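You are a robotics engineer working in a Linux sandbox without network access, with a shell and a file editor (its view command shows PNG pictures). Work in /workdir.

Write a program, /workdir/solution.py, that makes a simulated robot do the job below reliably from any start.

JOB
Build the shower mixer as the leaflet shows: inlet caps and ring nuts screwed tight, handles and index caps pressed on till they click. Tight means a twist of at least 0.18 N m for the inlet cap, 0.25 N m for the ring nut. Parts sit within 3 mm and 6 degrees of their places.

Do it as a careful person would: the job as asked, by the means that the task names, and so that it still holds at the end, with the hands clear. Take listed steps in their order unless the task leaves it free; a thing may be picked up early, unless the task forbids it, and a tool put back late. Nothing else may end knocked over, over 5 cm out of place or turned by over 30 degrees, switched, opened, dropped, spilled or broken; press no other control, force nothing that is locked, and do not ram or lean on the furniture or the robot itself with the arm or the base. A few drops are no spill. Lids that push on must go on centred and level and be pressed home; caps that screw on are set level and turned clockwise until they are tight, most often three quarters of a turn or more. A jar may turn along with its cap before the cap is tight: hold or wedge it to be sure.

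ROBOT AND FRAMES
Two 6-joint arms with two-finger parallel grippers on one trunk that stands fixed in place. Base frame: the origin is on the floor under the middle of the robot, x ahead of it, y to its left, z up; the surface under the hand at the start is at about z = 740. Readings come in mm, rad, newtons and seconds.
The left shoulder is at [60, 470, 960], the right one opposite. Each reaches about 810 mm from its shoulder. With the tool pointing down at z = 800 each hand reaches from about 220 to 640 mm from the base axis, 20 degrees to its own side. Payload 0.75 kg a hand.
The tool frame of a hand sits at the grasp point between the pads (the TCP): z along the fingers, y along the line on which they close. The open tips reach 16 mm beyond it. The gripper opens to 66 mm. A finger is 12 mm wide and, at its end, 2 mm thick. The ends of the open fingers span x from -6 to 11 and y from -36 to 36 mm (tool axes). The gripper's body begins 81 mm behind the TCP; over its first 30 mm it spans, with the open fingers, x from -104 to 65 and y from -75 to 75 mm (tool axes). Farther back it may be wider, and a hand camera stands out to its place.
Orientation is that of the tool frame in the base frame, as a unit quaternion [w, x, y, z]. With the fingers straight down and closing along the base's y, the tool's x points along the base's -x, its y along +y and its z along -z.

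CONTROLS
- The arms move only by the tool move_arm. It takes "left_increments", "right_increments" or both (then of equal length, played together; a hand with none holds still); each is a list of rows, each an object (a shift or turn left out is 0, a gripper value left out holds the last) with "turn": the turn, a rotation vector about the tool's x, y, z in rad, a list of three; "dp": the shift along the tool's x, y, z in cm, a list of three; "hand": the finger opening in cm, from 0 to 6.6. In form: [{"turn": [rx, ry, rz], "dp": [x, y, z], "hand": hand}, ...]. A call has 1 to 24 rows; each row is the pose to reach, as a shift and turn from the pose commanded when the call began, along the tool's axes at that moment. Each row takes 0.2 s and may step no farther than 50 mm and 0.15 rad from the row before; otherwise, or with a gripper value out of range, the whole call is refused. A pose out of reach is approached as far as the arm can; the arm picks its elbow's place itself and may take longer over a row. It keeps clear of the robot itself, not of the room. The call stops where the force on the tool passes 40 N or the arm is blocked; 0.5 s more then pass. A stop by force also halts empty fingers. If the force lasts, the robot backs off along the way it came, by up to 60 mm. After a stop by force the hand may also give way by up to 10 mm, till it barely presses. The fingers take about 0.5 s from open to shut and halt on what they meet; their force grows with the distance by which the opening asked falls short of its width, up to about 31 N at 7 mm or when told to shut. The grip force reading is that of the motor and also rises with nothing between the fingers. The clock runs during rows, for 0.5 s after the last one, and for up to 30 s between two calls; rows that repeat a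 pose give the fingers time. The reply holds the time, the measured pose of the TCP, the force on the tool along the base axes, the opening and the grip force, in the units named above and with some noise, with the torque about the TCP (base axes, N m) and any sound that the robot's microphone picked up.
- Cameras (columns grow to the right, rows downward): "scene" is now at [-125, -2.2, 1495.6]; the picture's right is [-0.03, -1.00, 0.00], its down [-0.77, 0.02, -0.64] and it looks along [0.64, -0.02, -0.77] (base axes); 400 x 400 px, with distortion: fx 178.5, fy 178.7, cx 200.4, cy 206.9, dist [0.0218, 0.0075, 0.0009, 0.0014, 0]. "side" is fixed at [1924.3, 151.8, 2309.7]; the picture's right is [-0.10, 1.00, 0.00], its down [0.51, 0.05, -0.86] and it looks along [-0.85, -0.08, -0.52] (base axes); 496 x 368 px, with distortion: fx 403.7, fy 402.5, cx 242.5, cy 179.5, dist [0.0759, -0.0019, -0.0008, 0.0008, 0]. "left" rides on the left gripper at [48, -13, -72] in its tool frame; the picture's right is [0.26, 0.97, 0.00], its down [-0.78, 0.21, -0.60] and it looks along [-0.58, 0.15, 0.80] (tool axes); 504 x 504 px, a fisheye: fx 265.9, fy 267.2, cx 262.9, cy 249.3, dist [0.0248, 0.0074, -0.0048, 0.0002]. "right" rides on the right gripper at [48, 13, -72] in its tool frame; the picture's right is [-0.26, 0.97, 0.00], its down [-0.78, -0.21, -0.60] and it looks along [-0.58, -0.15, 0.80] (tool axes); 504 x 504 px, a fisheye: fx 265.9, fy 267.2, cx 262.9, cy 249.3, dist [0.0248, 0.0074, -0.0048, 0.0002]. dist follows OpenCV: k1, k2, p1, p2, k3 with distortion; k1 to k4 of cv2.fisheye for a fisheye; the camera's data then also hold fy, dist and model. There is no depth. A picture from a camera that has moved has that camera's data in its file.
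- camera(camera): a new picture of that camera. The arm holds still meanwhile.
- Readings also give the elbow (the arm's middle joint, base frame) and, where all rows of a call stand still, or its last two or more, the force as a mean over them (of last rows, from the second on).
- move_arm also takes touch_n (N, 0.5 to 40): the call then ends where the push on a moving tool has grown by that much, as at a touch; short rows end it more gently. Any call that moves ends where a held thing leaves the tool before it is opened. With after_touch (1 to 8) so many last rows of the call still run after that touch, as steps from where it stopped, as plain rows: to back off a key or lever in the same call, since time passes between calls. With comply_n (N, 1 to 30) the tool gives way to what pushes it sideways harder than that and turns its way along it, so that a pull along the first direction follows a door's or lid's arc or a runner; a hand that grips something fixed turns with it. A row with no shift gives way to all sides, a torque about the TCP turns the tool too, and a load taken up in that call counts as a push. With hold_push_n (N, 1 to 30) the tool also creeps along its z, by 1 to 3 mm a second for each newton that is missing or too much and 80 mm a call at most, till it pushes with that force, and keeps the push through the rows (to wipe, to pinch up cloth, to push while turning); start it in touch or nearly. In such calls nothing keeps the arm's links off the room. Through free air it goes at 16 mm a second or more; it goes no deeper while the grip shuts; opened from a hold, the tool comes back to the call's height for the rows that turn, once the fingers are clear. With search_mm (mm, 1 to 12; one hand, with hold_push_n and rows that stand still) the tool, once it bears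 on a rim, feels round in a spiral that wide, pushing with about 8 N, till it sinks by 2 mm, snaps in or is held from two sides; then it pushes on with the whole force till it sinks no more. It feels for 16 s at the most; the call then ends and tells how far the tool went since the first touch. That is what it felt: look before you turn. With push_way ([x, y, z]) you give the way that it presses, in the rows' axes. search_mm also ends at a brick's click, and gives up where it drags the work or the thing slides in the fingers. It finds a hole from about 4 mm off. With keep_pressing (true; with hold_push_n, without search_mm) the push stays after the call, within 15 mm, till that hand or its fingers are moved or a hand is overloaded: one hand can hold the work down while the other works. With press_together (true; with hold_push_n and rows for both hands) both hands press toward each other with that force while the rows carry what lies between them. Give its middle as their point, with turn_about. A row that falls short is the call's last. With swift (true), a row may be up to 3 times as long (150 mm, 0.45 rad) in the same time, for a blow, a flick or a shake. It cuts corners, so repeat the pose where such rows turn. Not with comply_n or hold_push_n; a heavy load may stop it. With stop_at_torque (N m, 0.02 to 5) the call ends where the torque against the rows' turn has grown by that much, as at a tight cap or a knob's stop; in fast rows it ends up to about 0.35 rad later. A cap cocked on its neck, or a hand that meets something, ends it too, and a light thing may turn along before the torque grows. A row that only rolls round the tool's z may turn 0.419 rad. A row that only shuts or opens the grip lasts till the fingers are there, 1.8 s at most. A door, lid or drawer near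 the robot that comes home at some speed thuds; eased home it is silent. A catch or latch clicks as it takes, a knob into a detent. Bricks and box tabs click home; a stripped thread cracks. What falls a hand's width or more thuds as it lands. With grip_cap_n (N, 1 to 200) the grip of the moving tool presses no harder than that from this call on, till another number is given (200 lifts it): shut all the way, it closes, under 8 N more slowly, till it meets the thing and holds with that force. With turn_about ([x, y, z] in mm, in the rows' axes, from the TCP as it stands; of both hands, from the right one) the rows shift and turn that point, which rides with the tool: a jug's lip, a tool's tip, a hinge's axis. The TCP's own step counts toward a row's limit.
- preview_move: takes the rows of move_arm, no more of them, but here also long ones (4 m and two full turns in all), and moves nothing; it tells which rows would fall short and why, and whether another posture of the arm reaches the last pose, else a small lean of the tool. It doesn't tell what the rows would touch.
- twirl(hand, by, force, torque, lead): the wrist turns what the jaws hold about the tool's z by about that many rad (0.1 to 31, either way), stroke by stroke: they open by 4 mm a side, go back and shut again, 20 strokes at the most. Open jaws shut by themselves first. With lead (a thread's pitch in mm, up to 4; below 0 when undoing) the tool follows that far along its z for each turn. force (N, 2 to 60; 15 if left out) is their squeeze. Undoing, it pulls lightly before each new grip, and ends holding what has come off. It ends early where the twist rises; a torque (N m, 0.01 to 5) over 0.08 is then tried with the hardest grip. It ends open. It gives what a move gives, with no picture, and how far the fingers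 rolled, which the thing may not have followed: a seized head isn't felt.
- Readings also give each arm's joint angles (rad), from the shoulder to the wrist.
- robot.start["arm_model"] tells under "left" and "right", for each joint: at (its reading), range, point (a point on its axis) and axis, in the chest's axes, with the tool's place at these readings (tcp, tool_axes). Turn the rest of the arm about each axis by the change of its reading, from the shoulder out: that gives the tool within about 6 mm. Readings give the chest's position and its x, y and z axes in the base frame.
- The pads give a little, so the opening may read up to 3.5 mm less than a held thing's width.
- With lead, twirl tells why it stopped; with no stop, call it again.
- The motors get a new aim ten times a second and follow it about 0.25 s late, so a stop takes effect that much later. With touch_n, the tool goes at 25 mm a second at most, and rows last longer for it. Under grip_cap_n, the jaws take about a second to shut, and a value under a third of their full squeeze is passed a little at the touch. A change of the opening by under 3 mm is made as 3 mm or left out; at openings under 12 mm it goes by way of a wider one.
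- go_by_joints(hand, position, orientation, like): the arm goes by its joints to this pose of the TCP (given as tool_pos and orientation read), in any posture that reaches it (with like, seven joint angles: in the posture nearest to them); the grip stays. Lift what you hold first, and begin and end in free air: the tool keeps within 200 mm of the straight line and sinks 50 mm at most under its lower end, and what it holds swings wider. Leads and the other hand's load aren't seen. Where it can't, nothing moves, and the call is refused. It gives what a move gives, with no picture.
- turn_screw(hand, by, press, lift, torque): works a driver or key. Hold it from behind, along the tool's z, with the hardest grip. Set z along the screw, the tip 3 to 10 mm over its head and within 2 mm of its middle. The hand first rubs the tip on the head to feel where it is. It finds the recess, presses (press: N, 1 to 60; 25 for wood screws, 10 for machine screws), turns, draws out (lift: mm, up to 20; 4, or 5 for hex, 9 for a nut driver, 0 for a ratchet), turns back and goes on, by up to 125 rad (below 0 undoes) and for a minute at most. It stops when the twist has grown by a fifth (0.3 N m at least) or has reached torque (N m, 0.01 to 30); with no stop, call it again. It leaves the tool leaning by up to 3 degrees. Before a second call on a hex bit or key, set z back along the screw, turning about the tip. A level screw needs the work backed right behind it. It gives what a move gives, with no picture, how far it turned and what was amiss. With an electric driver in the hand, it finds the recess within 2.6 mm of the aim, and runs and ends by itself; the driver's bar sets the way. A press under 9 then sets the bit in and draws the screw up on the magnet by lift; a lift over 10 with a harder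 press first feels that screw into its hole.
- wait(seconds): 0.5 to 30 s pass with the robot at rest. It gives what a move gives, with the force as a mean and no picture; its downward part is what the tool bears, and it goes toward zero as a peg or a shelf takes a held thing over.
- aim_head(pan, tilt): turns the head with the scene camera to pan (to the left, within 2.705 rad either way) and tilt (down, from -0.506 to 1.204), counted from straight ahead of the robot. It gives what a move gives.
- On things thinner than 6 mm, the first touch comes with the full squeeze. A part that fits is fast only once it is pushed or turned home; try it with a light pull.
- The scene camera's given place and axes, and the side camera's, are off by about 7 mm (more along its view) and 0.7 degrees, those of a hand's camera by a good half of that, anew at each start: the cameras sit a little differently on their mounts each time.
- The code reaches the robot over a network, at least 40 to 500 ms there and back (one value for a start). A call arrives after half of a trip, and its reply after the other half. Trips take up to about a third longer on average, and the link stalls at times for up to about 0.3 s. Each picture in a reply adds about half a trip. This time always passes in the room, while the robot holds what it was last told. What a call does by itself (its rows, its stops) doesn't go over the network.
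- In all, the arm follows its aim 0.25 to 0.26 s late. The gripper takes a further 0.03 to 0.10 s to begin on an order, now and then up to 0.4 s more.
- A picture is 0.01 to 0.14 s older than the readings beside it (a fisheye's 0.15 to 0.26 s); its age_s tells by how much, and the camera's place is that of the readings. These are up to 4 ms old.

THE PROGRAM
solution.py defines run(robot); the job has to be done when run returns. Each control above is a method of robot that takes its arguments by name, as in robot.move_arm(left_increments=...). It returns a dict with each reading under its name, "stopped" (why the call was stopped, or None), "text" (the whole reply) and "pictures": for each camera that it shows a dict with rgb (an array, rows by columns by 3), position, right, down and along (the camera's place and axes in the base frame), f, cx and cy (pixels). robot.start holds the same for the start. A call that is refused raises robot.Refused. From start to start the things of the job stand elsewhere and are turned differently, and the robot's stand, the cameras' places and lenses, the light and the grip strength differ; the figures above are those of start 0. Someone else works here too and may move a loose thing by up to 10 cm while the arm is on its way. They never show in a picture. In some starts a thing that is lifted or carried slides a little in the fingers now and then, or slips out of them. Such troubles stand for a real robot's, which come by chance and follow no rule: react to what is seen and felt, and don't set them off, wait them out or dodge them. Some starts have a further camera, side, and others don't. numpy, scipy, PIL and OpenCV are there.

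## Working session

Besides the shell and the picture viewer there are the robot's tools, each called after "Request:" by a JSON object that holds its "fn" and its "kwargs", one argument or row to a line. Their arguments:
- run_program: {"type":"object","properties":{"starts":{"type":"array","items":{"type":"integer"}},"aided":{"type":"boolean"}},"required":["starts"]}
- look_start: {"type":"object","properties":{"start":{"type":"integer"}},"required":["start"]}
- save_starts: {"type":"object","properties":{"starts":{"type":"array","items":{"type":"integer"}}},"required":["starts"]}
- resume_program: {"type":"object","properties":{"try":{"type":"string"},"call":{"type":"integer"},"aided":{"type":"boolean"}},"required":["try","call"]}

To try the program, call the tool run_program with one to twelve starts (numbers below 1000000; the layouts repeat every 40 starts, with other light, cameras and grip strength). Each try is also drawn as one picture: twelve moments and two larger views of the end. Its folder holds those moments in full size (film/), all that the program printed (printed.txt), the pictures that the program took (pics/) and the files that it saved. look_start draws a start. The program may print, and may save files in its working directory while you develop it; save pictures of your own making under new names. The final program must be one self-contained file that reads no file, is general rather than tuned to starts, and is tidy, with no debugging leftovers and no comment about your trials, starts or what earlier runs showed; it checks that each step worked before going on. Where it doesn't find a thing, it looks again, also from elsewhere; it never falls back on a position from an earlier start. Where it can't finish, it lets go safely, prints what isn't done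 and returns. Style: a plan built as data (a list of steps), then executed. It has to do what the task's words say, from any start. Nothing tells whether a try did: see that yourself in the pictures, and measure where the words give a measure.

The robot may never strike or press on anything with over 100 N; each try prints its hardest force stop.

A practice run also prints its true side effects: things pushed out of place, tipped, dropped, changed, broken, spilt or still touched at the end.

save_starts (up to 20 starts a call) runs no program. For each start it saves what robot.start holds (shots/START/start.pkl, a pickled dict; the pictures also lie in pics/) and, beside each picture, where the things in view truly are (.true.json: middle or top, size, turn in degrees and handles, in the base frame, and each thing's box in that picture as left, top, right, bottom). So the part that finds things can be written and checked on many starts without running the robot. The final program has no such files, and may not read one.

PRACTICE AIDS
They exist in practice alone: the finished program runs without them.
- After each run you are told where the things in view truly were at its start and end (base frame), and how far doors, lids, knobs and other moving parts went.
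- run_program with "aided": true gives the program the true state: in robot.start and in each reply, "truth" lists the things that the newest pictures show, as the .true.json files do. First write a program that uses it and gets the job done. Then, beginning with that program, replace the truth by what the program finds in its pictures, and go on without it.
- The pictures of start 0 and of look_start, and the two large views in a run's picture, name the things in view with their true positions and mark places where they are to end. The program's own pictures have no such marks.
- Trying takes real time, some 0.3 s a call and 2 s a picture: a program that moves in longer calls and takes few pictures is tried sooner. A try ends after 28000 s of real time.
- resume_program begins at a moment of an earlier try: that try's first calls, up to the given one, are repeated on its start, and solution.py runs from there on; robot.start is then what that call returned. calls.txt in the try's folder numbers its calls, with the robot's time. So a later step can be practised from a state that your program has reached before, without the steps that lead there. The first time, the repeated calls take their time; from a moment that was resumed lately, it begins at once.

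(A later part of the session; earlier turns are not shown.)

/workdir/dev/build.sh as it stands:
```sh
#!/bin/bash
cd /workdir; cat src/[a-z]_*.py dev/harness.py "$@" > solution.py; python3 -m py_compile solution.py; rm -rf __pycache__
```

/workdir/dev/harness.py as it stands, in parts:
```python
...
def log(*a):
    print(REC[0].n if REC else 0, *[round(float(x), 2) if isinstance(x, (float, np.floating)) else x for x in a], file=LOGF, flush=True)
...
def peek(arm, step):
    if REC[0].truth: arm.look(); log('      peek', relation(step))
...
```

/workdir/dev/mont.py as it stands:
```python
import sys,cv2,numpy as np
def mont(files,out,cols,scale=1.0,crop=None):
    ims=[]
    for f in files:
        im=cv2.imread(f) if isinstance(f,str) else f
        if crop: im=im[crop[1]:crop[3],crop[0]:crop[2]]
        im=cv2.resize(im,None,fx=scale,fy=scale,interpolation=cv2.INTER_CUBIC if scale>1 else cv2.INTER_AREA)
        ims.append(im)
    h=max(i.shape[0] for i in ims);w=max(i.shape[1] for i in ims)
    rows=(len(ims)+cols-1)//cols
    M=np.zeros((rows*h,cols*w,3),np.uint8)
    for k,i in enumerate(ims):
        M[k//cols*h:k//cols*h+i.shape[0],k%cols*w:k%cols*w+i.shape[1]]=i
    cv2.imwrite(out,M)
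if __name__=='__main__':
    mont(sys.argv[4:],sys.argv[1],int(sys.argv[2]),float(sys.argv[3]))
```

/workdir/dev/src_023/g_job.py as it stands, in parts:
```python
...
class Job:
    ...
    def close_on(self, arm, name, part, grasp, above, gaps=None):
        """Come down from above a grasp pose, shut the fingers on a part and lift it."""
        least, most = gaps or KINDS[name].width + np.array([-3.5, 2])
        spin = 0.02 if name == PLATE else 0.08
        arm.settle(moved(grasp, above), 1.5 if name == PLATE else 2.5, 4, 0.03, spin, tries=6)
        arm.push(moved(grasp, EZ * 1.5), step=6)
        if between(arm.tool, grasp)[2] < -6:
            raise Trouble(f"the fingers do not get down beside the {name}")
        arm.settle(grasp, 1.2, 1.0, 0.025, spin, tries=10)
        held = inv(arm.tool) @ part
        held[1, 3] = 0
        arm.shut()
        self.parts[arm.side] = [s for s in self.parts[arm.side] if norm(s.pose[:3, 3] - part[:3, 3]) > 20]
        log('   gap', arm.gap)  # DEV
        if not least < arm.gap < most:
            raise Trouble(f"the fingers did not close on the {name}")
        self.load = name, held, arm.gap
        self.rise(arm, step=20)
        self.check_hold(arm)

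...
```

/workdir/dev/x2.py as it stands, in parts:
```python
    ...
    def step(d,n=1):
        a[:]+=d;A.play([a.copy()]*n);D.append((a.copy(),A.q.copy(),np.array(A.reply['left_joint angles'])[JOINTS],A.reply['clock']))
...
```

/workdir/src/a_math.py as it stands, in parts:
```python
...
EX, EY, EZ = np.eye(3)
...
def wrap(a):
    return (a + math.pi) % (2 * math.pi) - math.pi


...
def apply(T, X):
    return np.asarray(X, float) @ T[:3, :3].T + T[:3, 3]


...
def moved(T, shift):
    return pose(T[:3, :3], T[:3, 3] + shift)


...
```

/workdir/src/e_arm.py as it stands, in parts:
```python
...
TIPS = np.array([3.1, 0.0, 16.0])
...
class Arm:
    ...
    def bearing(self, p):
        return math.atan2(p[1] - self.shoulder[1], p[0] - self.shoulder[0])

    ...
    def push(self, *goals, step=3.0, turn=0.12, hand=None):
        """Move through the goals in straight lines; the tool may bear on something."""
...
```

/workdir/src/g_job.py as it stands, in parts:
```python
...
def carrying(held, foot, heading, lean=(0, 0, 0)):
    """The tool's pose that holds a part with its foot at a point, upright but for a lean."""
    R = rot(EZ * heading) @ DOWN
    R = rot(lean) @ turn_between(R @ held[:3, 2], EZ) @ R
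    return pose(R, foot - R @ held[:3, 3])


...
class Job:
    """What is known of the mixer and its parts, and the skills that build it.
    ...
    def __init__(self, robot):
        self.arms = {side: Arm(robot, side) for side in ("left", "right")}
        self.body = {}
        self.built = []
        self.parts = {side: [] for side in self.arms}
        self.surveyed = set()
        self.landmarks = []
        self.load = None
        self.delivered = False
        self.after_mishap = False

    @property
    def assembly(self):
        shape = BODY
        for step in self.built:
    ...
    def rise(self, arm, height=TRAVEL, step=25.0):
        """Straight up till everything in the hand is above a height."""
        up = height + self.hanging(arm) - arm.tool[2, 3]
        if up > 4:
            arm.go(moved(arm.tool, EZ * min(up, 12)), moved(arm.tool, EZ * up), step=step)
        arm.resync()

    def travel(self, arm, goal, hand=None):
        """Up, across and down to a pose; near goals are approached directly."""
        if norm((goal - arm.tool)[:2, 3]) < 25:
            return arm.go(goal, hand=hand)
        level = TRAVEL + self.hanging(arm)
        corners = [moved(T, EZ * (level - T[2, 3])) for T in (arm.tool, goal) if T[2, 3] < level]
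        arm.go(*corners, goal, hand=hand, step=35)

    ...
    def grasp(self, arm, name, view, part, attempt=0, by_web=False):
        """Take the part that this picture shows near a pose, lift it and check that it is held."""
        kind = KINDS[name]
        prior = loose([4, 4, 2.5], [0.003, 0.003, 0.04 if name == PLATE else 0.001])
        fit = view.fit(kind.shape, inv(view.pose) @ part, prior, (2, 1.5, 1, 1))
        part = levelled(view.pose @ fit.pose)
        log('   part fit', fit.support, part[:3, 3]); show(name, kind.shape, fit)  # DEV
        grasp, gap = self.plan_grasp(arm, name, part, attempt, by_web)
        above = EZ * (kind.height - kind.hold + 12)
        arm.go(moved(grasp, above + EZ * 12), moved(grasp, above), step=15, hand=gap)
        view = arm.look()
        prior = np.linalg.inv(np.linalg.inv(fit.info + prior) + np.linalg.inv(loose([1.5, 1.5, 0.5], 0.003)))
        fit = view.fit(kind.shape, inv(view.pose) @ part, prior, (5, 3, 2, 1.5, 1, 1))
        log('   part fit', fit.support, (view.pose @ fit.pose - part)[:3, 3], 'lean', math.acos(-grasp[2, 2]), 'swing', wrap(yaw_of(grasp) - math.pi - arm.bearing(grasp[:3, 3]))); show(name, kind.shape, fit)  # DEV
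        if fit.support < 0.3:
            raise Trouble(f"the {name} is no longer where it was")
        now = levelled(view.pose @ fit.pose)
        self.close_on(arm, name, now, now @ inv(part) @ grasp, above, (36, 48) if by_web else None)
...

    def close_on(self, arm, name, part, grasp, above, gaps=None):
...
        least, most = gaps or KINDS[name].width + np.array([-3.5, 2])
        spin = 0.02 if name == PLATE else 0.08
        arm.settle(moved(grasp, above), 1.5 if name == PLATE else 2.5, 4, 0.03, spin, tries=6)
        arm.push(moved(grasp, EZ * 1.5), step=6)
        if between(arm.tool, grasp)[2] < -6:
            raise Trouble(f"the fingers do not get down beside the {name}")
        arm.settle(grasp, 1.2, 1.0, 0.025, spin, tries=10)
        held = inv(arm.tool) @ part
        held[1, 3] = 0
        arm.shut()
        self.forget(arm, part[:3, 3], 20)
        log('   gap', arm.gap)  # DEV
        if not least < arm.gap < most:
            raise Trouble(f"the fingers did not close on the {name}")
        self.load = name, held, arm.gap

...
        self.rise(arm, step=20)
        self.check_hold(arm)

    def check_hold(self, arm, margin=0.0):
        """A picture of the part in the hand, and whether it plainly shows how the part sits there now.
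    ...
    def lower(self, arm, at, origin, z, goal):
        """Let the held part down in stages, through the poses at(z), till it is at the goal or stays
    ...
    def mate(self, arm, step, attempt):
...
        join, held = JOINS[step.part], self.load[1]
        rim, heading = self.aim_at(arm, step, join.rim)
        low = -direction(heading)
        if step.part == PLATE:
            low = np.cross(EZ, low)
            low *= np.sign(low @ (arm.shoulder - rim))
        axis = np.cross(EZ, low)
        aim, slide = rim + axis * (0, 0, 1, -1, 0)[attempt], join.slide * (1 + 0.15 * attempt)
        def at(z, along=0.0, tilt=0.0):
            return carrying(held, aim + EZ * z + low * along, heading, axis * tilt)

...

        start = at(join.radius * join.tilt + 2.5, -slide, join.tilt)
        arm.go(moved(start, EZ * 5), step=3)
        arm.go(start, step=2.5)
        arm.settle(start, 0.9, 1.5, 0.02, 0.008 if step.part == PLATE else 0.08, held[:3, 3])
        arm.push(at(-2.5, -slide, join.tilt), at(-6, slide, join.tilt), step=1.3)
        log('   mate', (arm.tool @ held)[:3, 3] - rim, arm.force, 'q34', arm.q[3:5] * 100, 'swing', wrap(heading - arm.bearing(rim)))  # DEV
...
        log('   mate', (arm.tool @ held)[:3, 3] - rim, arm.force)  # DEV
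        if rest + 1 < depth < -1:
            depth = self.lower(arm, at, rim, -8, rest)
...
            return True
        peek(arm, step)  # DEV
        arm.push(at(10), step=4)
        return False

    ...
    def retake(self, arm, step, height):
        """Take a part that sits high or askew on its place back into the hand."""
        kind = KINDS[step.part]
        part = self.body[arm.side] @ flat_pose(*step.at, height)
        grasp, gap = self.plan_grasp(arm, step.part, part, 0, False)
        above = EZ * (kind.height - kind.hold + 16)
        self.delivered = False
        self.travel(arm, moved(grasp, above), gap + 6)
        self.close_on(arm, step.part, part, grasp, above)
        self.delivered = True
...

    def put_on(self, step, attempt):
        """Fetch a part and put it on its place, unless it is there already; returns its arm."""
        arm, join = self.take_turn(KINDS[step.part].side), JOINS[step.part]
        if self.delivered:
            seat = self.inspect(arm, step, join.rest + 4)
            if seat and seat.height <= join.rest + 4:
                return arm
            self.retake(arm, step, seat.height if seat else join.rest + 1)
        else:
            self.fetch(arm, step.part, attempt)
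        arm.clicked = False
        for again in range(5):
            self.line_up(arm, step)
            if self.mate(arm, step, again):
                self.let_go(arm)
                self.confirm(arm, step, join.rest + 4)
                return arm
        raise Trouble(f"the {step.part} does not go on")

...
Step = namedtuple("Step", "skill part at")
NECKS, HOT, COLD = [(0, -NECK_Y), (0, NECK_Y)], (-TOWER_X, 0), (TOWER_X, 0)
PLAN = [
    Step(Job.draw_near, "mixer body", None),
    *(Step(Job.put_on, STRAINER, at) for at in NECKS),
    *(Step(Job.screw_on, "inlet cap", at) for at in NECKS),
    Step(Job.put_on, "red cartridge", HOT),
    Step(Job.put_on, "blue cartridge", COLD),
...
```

```bash
cd /workdir && python3 - <<'E'
s=open('src/g_job.py').read()
old=s[s.index("        arm.push(at(-2.5, -slide, join.tilt)"):s.index("        peek(arm, step)  # DEV\n        arm.push(at(10), step=4)")]
new='''        arm.push(at(-2.5, -slide, join.tilt), at(-6, slide, join.tilt), step=1.3)
        log('   mate', (arm.tool @ held)[:3, 3] - rim, arm.force, 'q34', arm.q[3:5] * 100, 'swing', wrap(heading - arm.bearing(rim)))  # DEV
        way, rest = np.sign(slide), join.rest - join.rim
        caught, depth = reached()
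        arm.push(at(-8, way * (min(1, caught - 0.5) if depth < rest + 1.5 else 1)), step=1.5, turn=0.025)
        along, depth = reached()
        log('   mate', (arm.tool @ held)[:3, 3] - rim, arm.force)  # DEV
        if rest + 1 < depth < -1:
            depth = self.lower(arm, at, rim, -8, rest)
        slid_over = along > caught + 1.6 and depth > -4
        if depth < max(rest + 1.5, rest / 2) and not slid_over:
            return True
'''
s=s.replace(old,new)
s=s.replace('''            return carrying(held, aim + EZ * z + low * along, heading, axis * tilt)

''','''            return carrying(held, aim + EZ * z + low * along, heading, axis * tilt)

        def reached():
            foot = (arm.tool @ held)[:3, 3] - aim
            return np.sign(slide) * foot @ low, foot[2]

''')
s=s.replace('''        """Set the part on tilted, slide it till its low edge catches, right it and let it down.
        Tells whether it went on."""''','''        """Set the part on tilted, slide it till its low edge catches, right it and let it down. One that
        is down already is pushed aside no further, or it would tip. Tells whether it went on."""''')
# retake keeps the part counted as delivered once it is between the fingers
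s=s.replace('''        self.load = name, held, arm.gap
        self.rise(arm, step=20)
        self.check_hold(arm)
''','''        self.load = name, held, arm.gap

    def lift(self, arm):
        self.rise(arm, step=20)
        self.check_hold(arm)
''')
s=s.replace('''"""Come down from above a grasp pose, shut the fingers on a part and lift it."""''','''"""Come down from above a grasp pose and shut the fingers on a part."""''')
s=s.replace('''above, (36, 48) if by_web else None)
''','''above, (36, 48) if by_web else None)
        self.lift(arm)
''')
s=s.replace('''        self.travel(arm, moved(grasp, above), gap + 6)
        self.close_on(arm, step.part, part, grasp, above)
''','''        self.delivered = False
        self.travel(arm, moved(grasp, above), gap + 6)
        self.close_on(arm, step.part, part, grasp, above)
        self.delivered = True
        self.lift(arm)
''')
s=s.replace('''            self.delivered = False
            self.retake(arm''','''            self.retake(arm''')
open('src/g_job.py','w').write(s)
E
grep -n "delivered" src/g_job.py; grep -h -E 'left the tool|slipped out' runs/0[12]*_start*/log.txt | grep TROUBLE | cut -c1-150 | head -30; grep -l -E 'left the tool|slipped out' runs/0[12]*_start*/log.txt; ls runs | wc -l
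```

```text
45:        self.delivered = False
350:        self.delivered = False
400:        self.delivered = True
497:        self.delivered = False
500:        self.delivered = True
506:        if self.delivered:
601:    job.delivered = False
259 TROUBLE the left arm was stopped: stopped in row 6 (left hand): the held thing left the tool; the commanded pose is now the measured one TRUE off 
26 TROUBLE the right arm was stopped: stopped in row 7 (right hand): the held thing left the tool; the commanded pose is now the measured one 
317 TROUBLE the left arm was stopped: stopped in row 5 (left hand): the held thing left the tool; the commanded pose is now the measured one TRUE off 
859 TROUBLE the right arm was stopped: stopped in row 9 (right hand): the held thing left the tool; the commanded pose is now the measured one TRUE of
256 TROUBLE the left arm was stopped: stopped in row 5 (left hand): the held thing left the tool; the commanded pose is now the measured one TRUE off 
389 TROUBLE the left arm was stopped: stopped in row 5 (left hand): the held thing left the tool; the commanded pose is now the measured one TRUE off 
842 TROUBLE the right arm was stopped: stopped in row 6 (right hand): the held thing left the tool; the commanded pose is now the measured one TRUE of
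180 TROUBLE the left arm was stopped: stopped in row 6 (left hand): the held thing left the tool; the commanded pose is now the measured one TRUE off 
205 TROUBLE the left arm was stopped: stopped in row 1 (left hand): the held thing left the tool; the commanded pose is now the measured one TRUE off 
357 TROUBLE the left arm was stopped: stopped in row 6 (left hand): the held thing left the tool; the commanded pose is now the measured one TRUE off 
runs/010_start8/log.txt
runs/015_start16/log.txt
runs/016_start30/log.txt
runs/020_start13/log.txt
runs/021_start24/log.txt
runs/024_start50/log.txt
runs/024_start51/log.txt
runs/026_start58/log.txt
runs/026_start60/log.txt
109
```

```bash
cd /workdir/dev && python3 - <<'E'
from common import *
import glob
np.set_printoptions(suppress=True, linewidth=250, precision=1)
for d in sorted(glob.glob('../runs/0[12]*_start*')):
    try: P=pickle.load(open(d+'/plays.pkl','rb'))
    except Exception as e: continue
    for i,p in enumerate(P):
        if p['stopped'] and 'left the tool' in p['stopped']:
            print(d[8:],p['call'],p['tag'],p['stopped'][11:17],'from',apply(P[i-1]['tool'],TIPS),'at',apply(p['tool'],TIPS),'gap',P[i-1]['gap'],p['gap'],'dt %.1f'%(p['clock']-P[i-1]['clock']))
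E
grep -h MOVED ../runs/0[12]*_start*/log.txt | grep -v -E 'mixer body|cover plate|tray' | grep -v 'tilt 0' | cut -c1-140
```

```text
015_start16 248 screw row 8  from [328.6  89.4 781.6] at [338.6  85.  783.3] gap 25.4 0.0 dt 3.9
015_start16 590 screw row 7  from [276.9  33.1 804.1] at [274.4  33.3 806.2] gap 36.7 13.8 dt 3.4
015_start16 713 screw row 5  from [366.7  52.9 796.5] at [379.2  52.9 797.5] gap 35.4 10.9 dt 2.7
016_start30 488 bring blue handle row 5  from [243.   63.  827.7] at [240.5  60.4 821.4] gap 32.9 0.0 dt 1.8
020_start13 259 inlet cap row 6  from [438.6 231.1 751.5] at [437.9 231.  855.5] gap 26.8 0.0 dt 2.5
021_start24 26 mixer body row 7  from [450.2 -30.8 800.1] at [361.1 -13.2 790.3] gap 4.8 0.0 dt 2.4
024_start50 317 inlet cap row 5  from [461.2 313.2 751.1] at [461.  313.1 824.2] gap 26.7 0.0 dt 2.1
024_start50 859 cover plate row 9  from [ 615.7 -266.   868.4] at [ 374.  -225.8  877.4] gap 36.5 0.0 dt 3.8
024_start51 256 inlet cap row 5  from [517.7 363.4 749.4] at [517.8 363.5 825.4] gap 26.7 0.0 dt 2.2
024_start51 389 red cartridge row 5  from [577.8 407.4 776.5] at [575.7 408.2 853.5] gap 12.9 0.0 dt 2.2
024_start51 842 red handle row 6  from [ 511.5 -180.6  756.5] at [ 511.3 -181.8  852.1] gap 38.7 0.0 dt 2.5
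026_start58 180 inlet cap row 6  from [329.   40.9 790.4] at [329.   41.3 875.5] gap 26.8 0.0 dt 2.2
026_start58 205 inlet cap row 1  from [326.1  45.8 786. ] at [318.6  62.6 768.6] gap 27.5 0.0 dt 1.3
026_start60 357 red cartridge row 6  from [522.8 352.5 778.6] at [523.5 352.4 869. ] gap 12.9 0.0 dt 2.1
698 MOVED chrome sleeve [530.0, -266.0, 763.0] [744.0, 781.0] tilt 1 from [534. -99. 762.]
457 MOVED red cartridge [328.0, 242.0, 771.0] [740.0, 803.0] tilt 4 from [603. 373. 774.]
214 MOVED inlet cap [434.0, 85.0, 754.0] [737.0, 770.0] tilt 90 from [456. 208. 754.]
```

```bash
cd /workdir && sed -n '/    def mate/,/    def view_seat/p' src/g_job.py && cat > dev/caps.py <<'E'
PLAN[3:5] = [Step(Job.put_on, "inlet cap", at) for at in NECKS]; STOP_AFTER = 5
E
dev/build.sh dev/caps.py && cd dev && timeout 500 python3 mock.py 0 2>&1 | tail -2 | cut -c1-100
```

```text
    def mate(self, arm, step, attempt):
        """Set the part on tilted, slide it till its low edge catches, right it and let it down. One that
        is down already is pushed aside no further, or it would tip. Tells whether it went on."""
        join, held = JOINS[step.part], self.load[1]
        rim, heading = self.aim_at(arm, step, join.rim)
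        low = -direction(heading)
        if step.part == PLATE:
            low = np.cross(EZ, low)
            low *= np.sign(low @ (arm.shoulder - rim))
        axis = np.cross(EZ, low)
        aim, slide = rim + axis * (0, 0, 1, -1, 0)[attempt], join.slide * (1 + 0.15 * attempt)

        def at(z, along=0.0, tilt=0.0):
            return carrying(held, aim + EZ * z + low * along, heading, axis * tilt)

        def reached():
            foot = (arm.tool @ held)[:3, 3] - aim
            return np.sign(slide) * foot @ low, foot[2]

        start = at(join.radius * join.tilt + 2.5, -slide, join.tilt)
        arm.go(moved(start, EZ * 5), step=3)
        arm.go(start, step=2.5)
        arm.settle(start, 0.9, 1.5, 0.02, 0.008 if step.part == PLATE else 0.08, held[:3, 3])
        arm.push(at(-2.5, -slide, join.tilt), at(-6, slide, join.tilt), step=1.3)
        log('   mate', (arm.tool @ held)[:3, 3] - rim, arm.force, 'q34', arm.q[3:5] * 100, 'swing', wrap(heading - arm.bearing(rim)))  # DEV
        way, rest = np.sign(slide), join.rest - join.rim
        caught, depth = reached()
        arm.push(at(-8, way * (min(1, caught - 0.5) if depth < rest + 1.5 else 1)), step=1.5, turn=0.025)
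        along, depth = reached()
        log('   mate', (arm.tool @ held)[:3, 3] - rim, arm.force)  # DEV
        if rest + 1 < depth < -1:
            depth = self.lower(arm, at, rim, -8, rest)
        slid_over = along > caught + 1.6 and depth > -4
        if depth < max(rest + 1.5, rest / 2) and not slid_over:
            return True
        peek(arm, step)  # DEV
        arm.push(at(10), step=4)
        return False

    def view_seat(self, arm, step, swing):
0 690 139 1393 The mixer is built.
mesh strainer [0.12 0.12]; inlet cap [0.12 0.13]; red cartridge [0.12 0.12]; blue cartridge [0.12 0.
```

Request:
{"fn": "run_program", "kwargs": {
  "starts": [50,57,58,90,97,98,130,137,138,170,177,178],
  "aided": true
}}

```text
start 50: the program ran to its end; ended at 304 s after 169 calls; force stops 0; side effects: none; picture: runs/027_start50/film.png
truly, at the start (base frame, mm): mixer body middle [565.0, 70.0, 769.0], turned 11.0 degrees; mesh strainer middle [464.0, 421.0, 755.0], turned -94.0 degrees; red cartridge middle [512.0, 359.0, 774.0], turned 79.0 degrees; chrome sleeve middle [536.0, -190.0, 762.0], turned -90.0 degrees; mesh strainer middle [460.0, 366.0, 755.0], turned -94.0 degrees; blue cartridge middle [554.0, 282.0, 774.0], turned -109.0 degrees; chrome sleeve middle [537.0, -354.0, 762.0], turned -90.0 degrees; cover plate middle [620.0, -271.0, 749.0], turned -90.0 degrees; inlet cap middle [456.0, 311.0, 754.0], turned -94.0 degrees; ring nut middle [620.0, 370.0, 752.0], turned -94.0 degrees; red handle middle [459.0, -232.0, 759.0], turned -90.0 degrees; red index cap middle [431.0, -175.0, 749.0], turned -90.0 degrees; inlet cap middle [452.0, 250.0, 754.0], turned -94.0 degrees; ring nut middle [614.0, 280.0, 752.0], turned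 -94.0 degrees; blue handle middle [460.0, -312.0, 759.0], turned -90.0 degrees; blue index cap middle [432.0, -371.0, 749.0], turned -90.0 degrees
truly, at the end (base frame, mm): mixer body middle [296.0, 8.0, 769.0], turned 14.0 degrees; red cartridge middle [512.0, 359.0, 774.0], turned 79.0 degrees; chrome sleeve middle [536.0, -190.0, 762.0], turned -90.0 degrees; blue cartridge middle [554.0, 282.0, 774.0], turned -109.0 degrees; chrome sleeve middle [537.0, -354.0, 762.0], turned -90.0 degrees; cover plate middle [620.0, -271.0, 749.0], turned -90.0 degrees; inlet cap middle [285.0, 54.0, 788.0], turned -141.0 degrees; ring nut middle [620.0, 370.0, 752.0], turned -94.0 degrees; red handle middle [459.0, -232.0, 759.0], turned -90.0 degrees; red index cap middle [431.0, -175.0, 749.0], turned -90.0 degrees; inlet cap middle [308.0, -37.0, 788.0], turned -122.0 degrees; ring nut middle [614.0, 280.0, 752.0], turned -94.0 degrees; blue handle middle [460.0, -312.0, 759.0], turned -90.0 degrees; blue index cap middle [432.0, -371.0, 749.0], turned -90.0 degrees; trim tray middle [532.0, -272.0, 746.0], turned -90.0 degrees; cartridge tray middle [542.0, 331.0, 746.0], turned -94.0 degrees
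The mixer is built.

start 57: the program ran to its end; ended at 392 s after 210 calls; force stops 0; side effects: none; picture: runs/027_start57/film.png
truly, at the start (base frame, mm): mixer body middle [534.0, -2.0, 769.0], turned 145.0 degrees; mesh strainer middle [462.0, 428.0, 755.0], turned -94.0 degrees; red cartridge middle [502.0, 359.0, 774.0], turned 139.0 degrees; chrome sleeve middle [557.0, -194.0, 762.0], turned -92.0 degrees; mesh strainer middle [458.0, 373.0, 755.0], turned -94.0 degrees; blue cartridge middle [553.0, 342.0, 774.0], turned -18.0 degrees; chrome sleeve middle [552.0, -358.0, 762.0], turned -92.0 degrees; cover plate middle [637.0, -278.0, 749.0], turned -92.0 degrees; inlet cap middle [454.0, 318.0, 754.0], turned -94.0 degrees; ring nut middle [619.0, 376.0, 752.0], turned -94.0 degrees; red handle middle [479.0, -233.0, 759.0], turned -92.0 degrees; red index cap middle [452.0, -175.0, 749.0], turned -92.0 degrees; inlet cap middle [449.0, 256.0, 754.0], turned -94.0 degrees; ring nut middle [612.0, 286.0, 752.0], turned -94.0 degrees; blue handle middle [476.0, -313.0, 759.0], turned -92.0 degrees; blue index cap middle [446.0, -370.0, 749.0], turned -92.0 degrees
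truly, at the end (base frame, mm): mixer body middle [306.0, 27.0, 769.0], turned 152.0 degrees; mesh strainer middle [327.0, 69.0, 779.0], turned -144.0 degrees; red cartridge middle [502.0, 359.0, 774.0], turned 139.0 degrees; chrome sleeve middle [557.0, -194.0, 762.0], turned -92.0 degrees; mesh strainer middle [284.0, -15.0, 779.0], turned -145.0 degrees; blue cartridge middle [553.0, 342.0, 774.0], turned -18.0 degrees; chrome sleeve middle [552.0, -358.0, 762.0], turned -92.0 degrees; cover plate middle [637.0, -278.0, 749.0], turned -92.0 degrees; inlet cap middle [284.0, -15.0, 788.0], turned -144.0 degrees; ring nut middle [619.0, 376.0, 752.0], turned -94.0 degrees; red handle middle [479.0, -233.0, 759.0], turned -92.0 degrees; red index cap middle [452.0, -175.0, 749.0], turned -92.0 degrees; inlet cap middle [328.0, 68.0, 788.0], turned -110.0 degrees; ring nut middle [612.0, 286.0, 752.0], turned -94.0 degrees; blue handle middle [476.0, -313.0, 759.0], turned -92.0 degrees; blue index cap middle [446.0, -370.0, 749.0], turned -92.0 degrees
inlet cap: the inlet cap sits too high
The mixer is built.

start 58: the program ran to its end; ended at 332 s after 207 calls; force stops 0; side effects: none; picture: runs/027_start58/film.png
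truly, at the start (base frame, mm): mixer body middle [555.0, -29.0, 769.0], turned 156.0 degrees; mesh strainer middle [456.0, 318.0, 755.0], turned -90.0 degrees; red cartridge middle [558.0, 215.0, 774.0], turned -86.0 degrees; chrome sleeve middle [529.0, -302.0, 762.0], turned -88.0 degrees; mesh strainer middle [456.0, 263.0, 755.0], turned -90.0 degrees; blue cartridge middle [501.0, 204.0, 774.0], turned 16.0 degrees; chrome sleeve middle [534.0, -466.0, 762.0], turned -88.0 degrees; cover plate middle [615.0, -381.0, 749.0], turned -88.0 degrees; inlet cap middle [456.0, 208.0, 754.0], turned -90.0 degrees; ring nut middle [616.0, 279.0, 752.0], turned -90.0 degrees; red handle middle [454.0, -346.0, 759.0], turned -88.0 degrees; red index cap middle [424.0, -289.0, 749.0], turned -88.0 degrees; inlet cap middle [457.0, 146.0, 754.0], turned -90.0 degrees; ring nut middle [616.0, 189.0, 752.0], turned -90.0 degrees; blue handle middle [456.0, -426.0, 759.0], turned -88.0 degrees; blue index cap middle [430.0, -485.0, 749.0], turned -88.0 degrees
truly, at the end (base frame, mm): mixer body middle [313.0, -4.0, 769.0], turned 161.0 degrees; red cartridge middle [558.0, 215.0, 774.0], turned -86.0 degrees; chrome sleeve middle [529.0, -302.0, 762.0], turned -88.0 degrees; blue cartridge middle [501.0, 204.0, 774.0], turned 16.0 degrees; chrome sleeve middle [534.0, -466.0, 762.0], turned -88.0 degrees; cover plate middle [615.0, -381.0, 749.0], turned -88.0 degrees; inlet cap middle [297.0, -48.0, 788.0], turned -166.0 degrees; ring nut middle [616.0, 279.0, 752.0], turned -90.0 degrees; red handle middle [454.0, -346.0, 759.0], turned -88.0 degrees; red index cap middle [424.0, -289.0, 749.0], turned -88.0 degrees; inlet cap middle [328.0, 40.0, 788.0], turned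 -115.0 degrees; ring nut middle [616.0, 189.0, 752.0], turned -90.0 degrees; blue handle middle [456.0, -426.0, 759.0], turned -88.0 degrees; blue index cap middle [430.0, -485.0, 749.0], turned -88.0 degrees; trim tray middle [527.0, -384.0, 746.0], turned -88.0 degrees; cartridge tray middle [541.0, 234.0, 746.0], turned -90.0 degrees
inlet cap: the left arm was stopped: stopped in row 5 (left hand): the held thing left the tool; the commanded pose is now the measured one
The mixer is built.

start 90: the program ran to its end; ended at 439 s after 242 calls; force stops 0; side effects: none; picture: runs/027_start90/film.png
truly, at the start (base frame, mm): mixer body middle [565.0, 70.0, 769.0], turned 10.0 degrees; mesh strainer middle [464.0, 421.0, 755.0], turned -94.0 degrees; red cartridge middle [513.0, 358.0, 774.0], turned 79.0 degrees; chrome sleeve middle [536.0, -190.0, 762.0], turned -90.0 degrees; mesh strainer middle [460.0, 366.0, 755.0], turned -94.0 degrees; blue cartridge middle [554.0, 281.0, 774.0], turned -109.0 degrees; chrome sleeve middle [537.0, -354.0, 762.0], turned -90.0 degrees; cover plate middle [619.0, -272.0, 749.0], turned -90.0 degrees; inlet cap middle [456.0, 311.0, 754.0], turned -94.0 degrees; ring nut middle [621.0, 370.0, 752.0], turned -94.0 degrees; red handle middle [459.0, -233.0, 759.0], turned -90.0 degrees; red index cap middle [431.0, -175.0, 749.0], turned -90.0 degrees; inlet cap middle [452.0, 249.0, 754.0], turned -94.0 degrees; ring nut middle [614.0, 280.0, 752.0], turned -94.0 degrees; blue handle middle [460.0, -313.0, 759.0], turned -90.0 degrees; blue index cap middle [432.0, -371.0, 749.0], turned -90.0 degrees
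truly, at the end (base frame, mm): mixer body middle [296.0, 8.0, 769.0], turned 13.0 degrees; red cartridge middle [512.0, 358.0, 774.0], turned 79.0 degrees; chrome sleeve middle [536.0, -190.0, 762.0], turned -90.0 degrees; mesh strainer middle [286.0, 54.0, 779.0], turned -140.0 degrees; blue cartridge middle [554.0, 281.0, 774.0], turned -109.0 degrees; chrome sleeve middle [537.0, -354.0, 762.0], turned -90.0 degrees; cover plate middle [619.0, -272.0, 749.0], turned -90.0 degrees; inlet cap middle [453.0, 302.0, 758.0], turned -17.0 degrees; ring nut middle [621.0, 370.0, 752.0], turned -94.0 degrees; red handle middle [459.0, -233.0, 759.0], turned -90.0 degrees; red index cap middle [431.0, -175.0, 749.0], turned -90.0 degrees; inlet cap middle [306.0, -38.0, 788.0], turned -119.0 degrees; ring nut middle [614.0, 280.0, 752.0], turned -94.0 degrees; blue handle middle [460.0, -313.0, 759.0], turned -90.0 degrees; blue index cap middle [432.0, -371.0, 749.0], turned -90.0 degrees; trim tray middle [531.0, -272.0, 746.0], turned -90.0 degrees
inlet cap: the left arm was stopped: stopped in row 8 (left hand): the held thing left the tool; the commanded pose is now the measured one
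inlet cap: no inlet cap is to be seen
inlet cap: no inlet cap is to be seen
inlet cap: no inlet cap is to be seen
inlet cap: no inlet cap is to be seen
inlet cap: no inlet cap is to be seen
Not done: inlet cap, red cartridge, blue cartridge, ring nut, ring nut, chrome sleeve, chrome sleeve, cover plate, red handle, blue handle, red index cap, blue index cap

start 97: the program ran to its end; ended at 287 s after 173 calls; force stops 0; side effects: none; picture: runs/027_start97/film.png
truly, at the start (base frame, mm): mixer body middle [534.0, -2.0, 769.0], turned 145.0 degrees; red cartridge middle [502.0, 358.0, 774.0], turned 139.0 degrees; chrome sleeve middle [557.0, -194.0, 762.0], turned -92.0 degrees; mesh strainer middle [458.0, 373.0, 755.0], turned -94.0 degrees; blue cartridge middle [553.0, 341.0, 774.0], turned -18.0 degrees; chrome sleeve middle [552.0, -358.0, 762.0], turned -92.0 degrees; cover plate middle [637.0, -279.0, 749.0], turned -92.0 degrees; inlet cap middle [454.0, 318.0, 754.0], turned -94.0 degrees; ring nut middle [619.0, 376.0, 752.0], turned -94.0 degrees; red handle middle [478.0, -234.0, 759.0], turned -92.0 degrees; red index cap middle [452.0, -175.0, 749.0], turned -92.0 degrees; inlet cap middle [449.0, 256.0, 754.0], turned -94.0 degrees; ring nut middle [612.0, 286.0, 752.0], turned -94.0 degrees; blue handle middle [476.0, -314.0, 759.0], turned -92.0 degrees; blue index cap middle [446.0, -371.0, 749.0], turned -92.0 degrees; trim tray middle [549.0, -276.0, 746.0], turned -92.0 degrees
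truly, at the end (base frame, mm): mixer body middle [303.0, 25.0, 769.0], turned 150.0 degrees; red cartridge middle [502.0, 358.0, 774.0], turned 139.0 degrees; chrome sleeve middle [557.0, -194.0, 762.0], turned -92.0 degrees; blue cartridge middle [553.0, 342.0, 774.0], turned -18.0 degrees; chrome sleeve middle [552.0, -358.0, 762.0], turned -92.0 degrees; cover plate middle [637.0, -279.0, 749.0], turned -92.0 degrees; inlet cap middle [279.0, -16.0, 788.0], turned -146.0 degrees; ring nut middle [619.0, 376.0, 752.0], turned -94.0 degrees; red handle middle [478.0, -234.0, 759.0], turned -92.0 degrees; red index cap middle [452.0, -175.0, 749.0], turned -92.0 degrees; inlet cap middle [326.0, 66.0, 788.0], turned -114.0 degrees; ring nut middle [612.0, 286.0, 752.0], turned -94.0 degrees; blue handle middle [476.0, -314.0, 759.0], turned -92.0 degrees; blue index cap middle [446.0, -371.0, 749.0], turned -92.0 degrees; cartridge tray middle [541.0, 336.0, 746.0], turned -94.0 degrees; trim tray middle [549.0, -276.0, 746.0], turned -92.0 degrees
The mixer is built.

start 98: the program ran to its end; ended at 273 s after 178 calls; force stops 0; side effects: none; picture: runs/027_start98/film.png
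truly, at the start (base frame, mm): mixer body middle [555.0, -29.0, 769.0], turned 156.0 degrees; mesh strainer middle [456.0, 318.0, 755.0], turned -90.0 degrees; red cartridge middle [558.0, 215.0, 774.0], turned -86.0 degrees; chrome sleeve middle [529.0, -302.0, 762.0], turned -88.0 degrees; mesh strainer middle [456.0, 263.0, 755.0], turned -90.0 degrees; blue cartridge middle [501.0, 204.0, 774.0], turned 16.0 degrees; chrome sleeve middle [534.0, -466.0, 762.0], turned -88.0 degrees; cover plate middle [615.0, -381.0, 749.0], turned -88.0 degrees; inlet cap middle [456.0, 208.0, 754.0], turned -90.0 degrees; ring nut middle [616.0, 279.0, 752.0], turned -90.0 degrees; red handle middle [454.0, -346.0, 759.0], turned -88.0 degrees; red index cap middle [424.0, -289.0, 749.0], turned -88.0 degrees; inlet cap middle [457.0, 146.0, 754.0], turned -90.0 degrees; ring nut middle [616.0, 189.0, 752.0], turned -90.0 degrees; blue handle middle [456.0, -426.0, 759.0], turned -88.0 degrees; blue index cap middle [430.0, -485.0, 749.0], turned -88.0 degrees
truly, at the end (base frame, mm): mixer body middle [313.0, 1.0, 769.0], turned 162.0 degrees; mesh strainer middle [328.0, 46.0, 779.0], turned -128.0 degrees; red cartridge middle [558.0, 215.0, 774.0], turned -86.0 degrees; chrome sleeve middle [529.0, -302.0, 762.0], turned -88.0 degrees; mesh strainer middle [298.0, -44.0, 779.0], turned -127.0 degrees; blue cartridge middle [501.0, 204.0, 774.0], turned 16.0 degrees; chrome sleeve middle [534.0, -466.0, 762.0], turned -88.0 degrees; cover plate middle [615.0, -381.0, 749.0], turned -88.0 degrees; inlet cap middle [328.0, 46.0, 788.0], turned -114.0 degrees; ring nut middle [616.0, 279.0, 752.0], turned -90.0 degrees; red handle middle [454.0, -346.0, 759.0], turned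 -88.0 degrees; red index cap middle [424.0, -289.0, 749.0], turned -88.0 degrees; inlet cap middle [298.0, -43.0, 788.0], turned -118.0 degrees; ring nut middle [616.0, 189.0, 752.0], turned -90.0 degrees; blue handle middle [456.0, -426.0, 759.0], turned -88.0 degrees; blue index cap middle [430.0, -485.0, 749.0], turned -88.0 degrees
The mixer is built.

start 130: the program ran to its end; ended at 295 s after 174 calls; force stops 0; side effects: none; picture: runs/027_start130/film.png
truly, at the start (base frame, mm): mixer body middle [565.0, 70.0, 769.0], turned 11.0 degrees; red cartridge middle [512.0, 359.0, 774.0], turned 79.0 degrees; chrome sleeve middle [536.0, -190.0, 762.0], turned -90.0 degrees; mesh strainer middle [460.0, 366.0, 755.0], turned -94.0 degrees; blue cartridge middle [554.0, 282.0, 774.0], turned -109.0 degrees; chrome sleeve middle [537.0, -354.0, 762.0], turned -90.0 degrees; cover plate middle [620.0, -271.0, 749.0], turned -90.0 degrees; inlet cap middle [456.0, 311.0, 754.0], turned -94.0 degrees; ring nut middle [620.0, 370.0, 752.0], turned -94.0 degrees; red handle middle [459.0, -232.0, 759.0], turned -90.0 degrees; red index cap middle [431.0, -175.0, 749.0], turned -90.0 degrees; inlet cap middle [452.0, 250.0, 754.0], turned -94.0 degrees; ring nut middle [614.0, 280.0, 752.0], turned -94.0 degrees; blue handle middle [460.0, -312.0, 759.0], turned -90.0 degrees; blue index cap middle [432.0, -371.0, 749.0], turned -90.0 degrees; trim tray middle [532.0, -272.0, 746.0], turned -90.0 degrees
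truly, at the end (base frame, mm): mixer body middle [301.0, 12.0, 769.0], turned 15.0 degrees; red cartridge middle [512.0, 359.0, 774.0], turned 79.0 degrees; chrome sleeve middle [536.0, -190.0, 762.0], turned -90.0 degrees; blue cartridge middle [554.0, 282.0, 774.0], turned -109.0 degrees; chrome sleeve middle [537.0, -354.0, 762.0], turned -90.0 degrees; cover plate middle [620.0, -271.0, 749.0], turned -90.0 degrees; inlet cap middle [314.0, -34.0, 788.0], turned -144.0 degrees; ring nut middle [620.0, 370.0, 752.0], turned -94.0 degrees; red handle middle [459.0, -232.0, 759.0], turned -90.0 degrees; red index cap middle [431.0, -175.0, 749.0], turned -90.0 degrees; inlet cap middle [289.0, 57.0, 788.0], turned -119.0 degrees; ring nut middle [614.0, 280.0, 752.0], turned -94.0 degrees; blue handle middle [460.0, -312.0, 759.0], turned -90.0 degrees; blue index cap middle [432.0, -371.0, 749.0], turned -90.0 degrees; trim tray middle [532.0, -272.0, 746.0], turned -90.0 degrees; cartridge tray middle [543.0, 331.0, 746.0], turned -94.0 degrees
The mixer is built.

start 137: the program ran to its end; ended at 290 s after 186 calls; force stops 0; side effects: none; picture: runs/027_start137/film.png
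truly, at the start (base frame, mm): mixer body middle [534.0, -2.0, 769.0], turned 145.0 degrees; mesh strainer middle [462.0, 427.0, 755.0], turned -94.0 degrees; red cartridge middle [502.0, 358.0, 774.0], turned 139.0 degrees; chrome sleeve middle [557.0, -194.0, 762.0], turned -92.0 degrees; mesh strainer middle [458.0, 373.0, 755.0], turned -94.0 degrees; blue cartridge middle [553.0, 341.0, 774.0], turned -18.0 degrees; chrome sleeve middle [552.0, -358.0, 762.0], turned -92.0 degrees; cover plate middle [637.0, -279.0, 749.0], turned -92.0 degrees; inlet cap middle [454.0, 318.0, 754.0], turned -94.0 degrees; ring nut middle [619.0, 376.0, 752.0], turned -94.0 degrees; red handle middle [478.0, -234.0, 759.0], turned -92.0 degrees; red index cap middle [452.0, -175.0, 749.0], turned -92.0 degrees; inlet cap middle [449.0, 256.0, 754.0], turned -94.0 degrees; ring nut middle [612.0, 286.0, 752.0], turned -94.0 degrees; blue handle middle [476.0, -314.0, 759.0], turned -92.0 degrees; blue index cap middle [446.0, -371.0, 749.0], turned -92.0 degrees
truly, at the end (base frame, mm): mixer body middle [305.0, 27.0, 769.0], turned 155.0 degrees; mesh strainer middle [285.0, -16.0, 779.0], turned -147.0 degrees; red cartridge middle [502.0, 358.0, 774.0], turned 139.0 degrees; chrome sleeve middle [557.0, -194.0, 762.0], turned -92.0 degrees; mesh strainer middle [324.0, 70.0, 779.0], turned -125.0 degrees; blue cartridge middle [553.0, 341.0, 774.0], turned -18.0 degrees; chrome sleeve middle [552.0, -358.0, 762.0], turned -92.0 degrees; cover plate middle [637.0, -279.0, 749.0], turned -92.0 degrees; inlet cap middle [285.0, -16.0, 788.0], turned -147.0 degrees; ring nut middle [619.0, 376.0, 752.0], turned -94.0 degrees; red handle middle [478.0, -234.0, 759.0],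 turned -92.0 degrees; red index cap middle [452.0, -175.0, 749.0], turned -92.0 degrees; inlet cap middle [325.0, 70.0, 788.0], turned -112.0 degrees; ring nut middle [612.0, 286.0, 752.0], turned -94.0 degrees; blue handle middle [476.0, -314.0, 759.0], turned -92.0 degrees; blue index cap middle [446.0, -371.0, 749.0], turned -92.0 degrees
The mixer is built.

start 138: the program ran to its end; ended at 354 s after 192 calls; force stops 0; side effects: none; picture: runs/027_start138/film.png
truly, at the start (base frame, mm): mixer body middle [555.0, -29.0, 769.0], turned 156.0 degrees; mesh strainer middle [456.0, 318.0, 755.0], turned -90.0 degrees; red cartridge middle [558.0, 215.0, 774.0], turned -86.0 degrees; chrome sleeve middle [529.0, -302.0, 762.0], turned -88.0 degrees; mesh strainer middle [456.0, 263.0, 755.0], turned -90.0 degrees; blue cartridge middle [501.0, 204.0, 774.0], turned 16.0 degrees; chrome sleeve middle [534.0, -466.0, 762.0], turned -88.0 degrees; cover plate middle [615.0, -381.0, 749.0], turned -88.0 degrees; inlet cap middle [456.0, 208.0, 754.0], turned -90.0 degrees; ring nut middle [616.0, 279.0, 752.0], turned -90.0 degrees; red handle middle [454.0, -346.0, 759.0], turned -88.0 degrees; red index cap middle [424.0, -289.0, 749.0], turned -88.0 degrees; inlet cap middle [457.0, 146.0, 754.0], turned -90.0 degrees; ring nut middle [616.0, 189.0, 752.0], turned -90.0 degrees; blue handle middle [456.0, -426.0, 759.0], turned -88.0 degrees; blue index cap middle [430.0, -485.0, 749.0], turned -88.0 degrees
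truly, at the end (base frame, mm): mixer body middle [315.0, 3.0, 769.0], turned 167.0 degrees; red cartridge middle [558.0, 215.0, 774.0], turned -86.0 degrees; chrome sleeve middle [529.0, -302.0, 762.0], turned -88.0 degrees; blue cartridge middle [501.0, 204.0, 774.0], turned 16.0 degrees; chrome sleeve middle [534.0, -466.0, 762.0], turned -88.0 degrees; cover plate middle [615.0, -381.0, 749.0], turned -88.0 degrees; inlet cap middle [325.0, 49.0, 788.0], turned -115.0 degrees; ring nut middle [616.0, 279.0, 752.0], turned -90.0 degrees; red handle middle [454.0, -346.0, 759.0], turned -88.0 degrees; red index cap middle [424.0, -289.0, 749.0], turned -88.0 degrees; inlet cap middle [304.0, -42.0, 788.0], turned -119.0 degrees; ring nut middle [616.0, 189.0, 752.0], turned -90.0 degrees; blue handle middle [456.0, -426.0, 759.0], turned -88.0 degrees; blue index cap middle [430.0, -485.0, 749.0], turned -88.0 degrees; trim tray middle [527.0, -384.0, 746.0], turned -88.0 degrees; cartridge tray middle [541.0, 234.0, 746.0], turned -90.0 degrees
The mixer is built.

start 170: the program ran to its end; ended at 280 s after 182 calls; force stops 0; side effects: none; picture: runs/027_start170/film.png
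truly, at the start (base frame, mm): mixer body middle [565.0, 70.0, 769.0], turned 10.0 degrees; mesh strainer middle [464.0, 421.0, 755.0], turned -94.0 degrees; red cartridge middle [513.0, 358.0, 774.0], turned 79.0 degrees; chrome sleeve middle [536.0, -190.0, 762.0], turned -90.0 degrees; mesh strainer middle [460.0, 366.0, 755.0], turned -94.0 degrees; blue cartridge middle [554.0, 281.0, 774.0], turned -109.0 degrees; chrome sleeve middle [537.0, -354.0, 762.0], turned -90.0 degrees; cover plate middle [619.0, -272.0, 749.0], turned -90.0 degrees; inlet cap middle [456.0, 311.0, 754.0], turned -94.0 degrees; ring nut middle [621.0, 370.0, 752.0], turned -94.0 degrees; red handle middle [459.0, -233.0, 759.0], turned -90.0 degrees; red index cap middle [431.0, -175.0, 749.0], turned -90.0 degrees; inlet cap middle [452.0, 249.0, 754.0], turned -94.0 degrees; ring nut middle [614.0, 280.0, 752.0], turned -94.0 degrees; blue handle middle [460.0, -313.0, 759.0], turned -90.0 degrees; blue index cap middle [432.0, -371.0, 749.0], turned -90.0 degrees
truly, at the end (base frame, mm): mixer body middle [294.0, 9.0, 769.0], turned 12.0 degrees; red cartridge middle [513.0, 358.0, 774.0], turned 79.0 degrees; chrome sleeve middle [536.0, -190.0, 762.0], turned -90.0 degrees; blue cartridge middle [554.0, 281.0, 774.0], turned -109.0 degrees; chrome sleeve middle [537.0, -354.0, 762.0], turned -90.0 degrees; cover plate middle [619.0, -272.0, 749.0], turned -90.0 degrees; inlet cap middle [285.0, 55.0, 788.0], turned -141.0 degrees; ring nut middle [621.0, 370.0, 752.0], turned -94.0 degrees; red handle middle [459.0, -233.0, 759.0], turned -90.0 degrees; red index cap middle [431.0, -175.0, 749.0], turned -90.0 degrees; inlet cap middle [304.0, -37.0, 788.0], turned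 -123.0 degrees; ring nut middle [614.0, 280.0, 752.0], turned -94.0 degrees; blue handle middle [460.0, -313.0, 759.0], turned -90.0 degrees; blue index cap middle [432.0, -371.0, 749.0], turned -90.0 degrees; trim tray middle [531.0, -272.0, 746.0], turned -90.0 degrees; cartridge tray middle [543.0, 330.0, 746.0], turned -94.0 degrees
The mixer is built.

start 177: the program ran to its end; ended at 271 s after 165 calls; force stops 0; side effects: none; picture: runs/027_start177/film.png
truly, at the start (base frame, mm): mixer body middle [534.0, -2.0, 769.0], turned 145.0 degrees; red cartridge middle [502.0, 358.0, 774.0], turned 139.0 degrees; chrome sleeve middle [557.0, -194.0, 762.0], turned -92.0 degrees; mesh strainer middle [458.0, 373.0, 755.0], turned -94.0 degrees; blue cartridge middle [553.0, 341.0, 774.0], turned -18.0 degrees; chrome sleeve middle [552.0, -358.0, 762.0], turned -92.0 degrees; cover plate middle [637.0, -279.0, 749.0], turned -92.0 degrees; inlet cap middle [454.0, 318.0, 754.0], turned -94.0 degrees; ring nut middle [619.0, 376.0, 752.0], turned -94.0 degrees; red handle middle [478.0, -234.0, 759.0], turned -92.0 degrees; red index cap middle [452.0, -175.0, 749.0], turned -92.0 degrees; inlet cap middle [449.0, 256.0, 754.0], turned -94.0 degrees; ring nut middle [612.0, 286.0, 752.0], turned -94.0 degrees; blue handle middle [476.0, -314.0, 759.0], turned -92.0 degrees; blue index cap middle [446.0, -371.0, 749.0], turned -92.0 degrees; trim tray middle [549.0, -276.0, 746.0], turned -92.0 degrees
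truly, at the end (base frame, mm): mixer body middle [305.0, 28.0, 769.0], turned 154.0 degrees; red cartridge middle [502.0, 358.0, 774.0], turned 139.0 degrees; chrome sleeve middle [557.0, -194.0, 762.0], turned -92.0 degrees; mesh strainer middle [325.0, 70.0, 779.0], turned -140.0 degrees; blue cartridge middle [553.0, 341.0, 774.0], turned -18.0 degrees; chrome sleeve middle [552.0, -358.0, 762.0], turned -92.0 degrees; cover plate middle [637.0, -279.0, 749.0], turned -92.0 degrees; inlet cap middle [325.0, 71.0, 788.0], turned -159.0 degrees; ring nut middle [619.0, 376.0, 752.0], turned -94.0 degrees; red handle middle [478.0, -234.0, 759.0], turned -92.0 degrees; red index cap middle [452.0, -175.0, 749.0], turned -92.0 degrees; inlet cap middle [285.0, -14.0, 788.0], turned -120.0 degrees; ring nut middle [612.0, 286.0, 752.0], turned -94.0 degrees; blue handle middle [476.0, -314.0, 759.0], turned -92.0 degrees; blue index cap middle [446.0, -371.0, 749.0], turned -92.0 degrees; cartridge tray middle [541.0, 336.0, 746.0], turned -94.0 degrees
The mixer is built.

start 178: the program ran to its end; ended at 284 s after 173 calls; force stops 0; side effects: none; picture: runs/027_start178/film.png
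truly, at the start (base frame, mm): mixer body middle [555.0, -29.0, 769.0], turned 156.0 degrees; mesh strainer middle [456.0, 318.0, 755.0], turned -90.0 degrees; red cartridge middle [558.0, 215.0, 774.0], turned -86.0 degrees; chrome sleeve middle [529.0, -302.0, 762.0], turned -88.0 degrees; mesh strainer middle [456.0, 263.0, 755.0], turned -90.0 degrees; blue cartridge middle [501.0, 204.0, 774.0], turned 16.0 degrees; chrome sleeve middle [534.0, -466.0, 762.0], turned -88.0 degrees; cover plate middle [615.0, -381.0, 749.0], turned -88.0 degrees; inlet cap middle [456.0, 208.0, 754.0], turned -90.0 degrees; ring nut middle [616.0, 279.0, 752.0], turned -90.0 degrees; red handle middle [454.0, -346.0, 759.0], turned -88.0 degrees; red index cap middle [424.0, -289.0, 749.0], turned -88.0 degrees; inlet cap middle [457.0, 146.0, 754.0], turned -90.0 degrees; ring nut middle [616.0, 189.0, 752.0], turned -90.0 degrees; blue handle middle [456.0, -426.0, 759.0], turned -88.0 degrees; blue index cap middle [430.0, -485.0, 749.0], turned -88.0 degrees
truly, at the end (base frame, mm): mixer body middle [316.0, 2.0, 769.0], turned 167.0 degrees; red cartridge middle [558.0, 215.0, 774.0], turned -86.0 degrees; chrome sleeve middle [529.0, -302.0, 762.0], turned -88.0 degrees; blue cartridge middle [501.0, 204.0, 774.0], turned 16.0 degrees; chrome sleeve middle [534.0, -466.0, 762.0], turned -88.0 degrees; cover plate middle [615.0, -381.0, 749.0], turned -88.0 degrees; inlet cap middle [326.0, 48.0, 788.0], turned -114.0 degrees; ring nut middle [616.0, 279.0, 752.0], turned -90.0 degrees; red handle middle [454.0, -346.0, 759.0], turned -88.0 degrees; red index cap middle [424.0, -289.0, 749.0], turned -88.0 degrees; inlet cap middle [306.0, -44.0, 788.0], turned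 -125.0 degrees; ring nut middle [617.0, 189.0, 752.0], turned -90.0 degrees; blue handle middle [456.0, -426.0, 759.0], turned -88.0 degrees; blue index cap middle [430.0, -485.0, 749.0], turned -88.0 degrees; trim tray middle [527.0, -384.0, 746.0], turned -88.0 degrees; cartridge tray middle [541.0, 233.0, 746.0], turned -90.0 degrees
The mixer is built.
```

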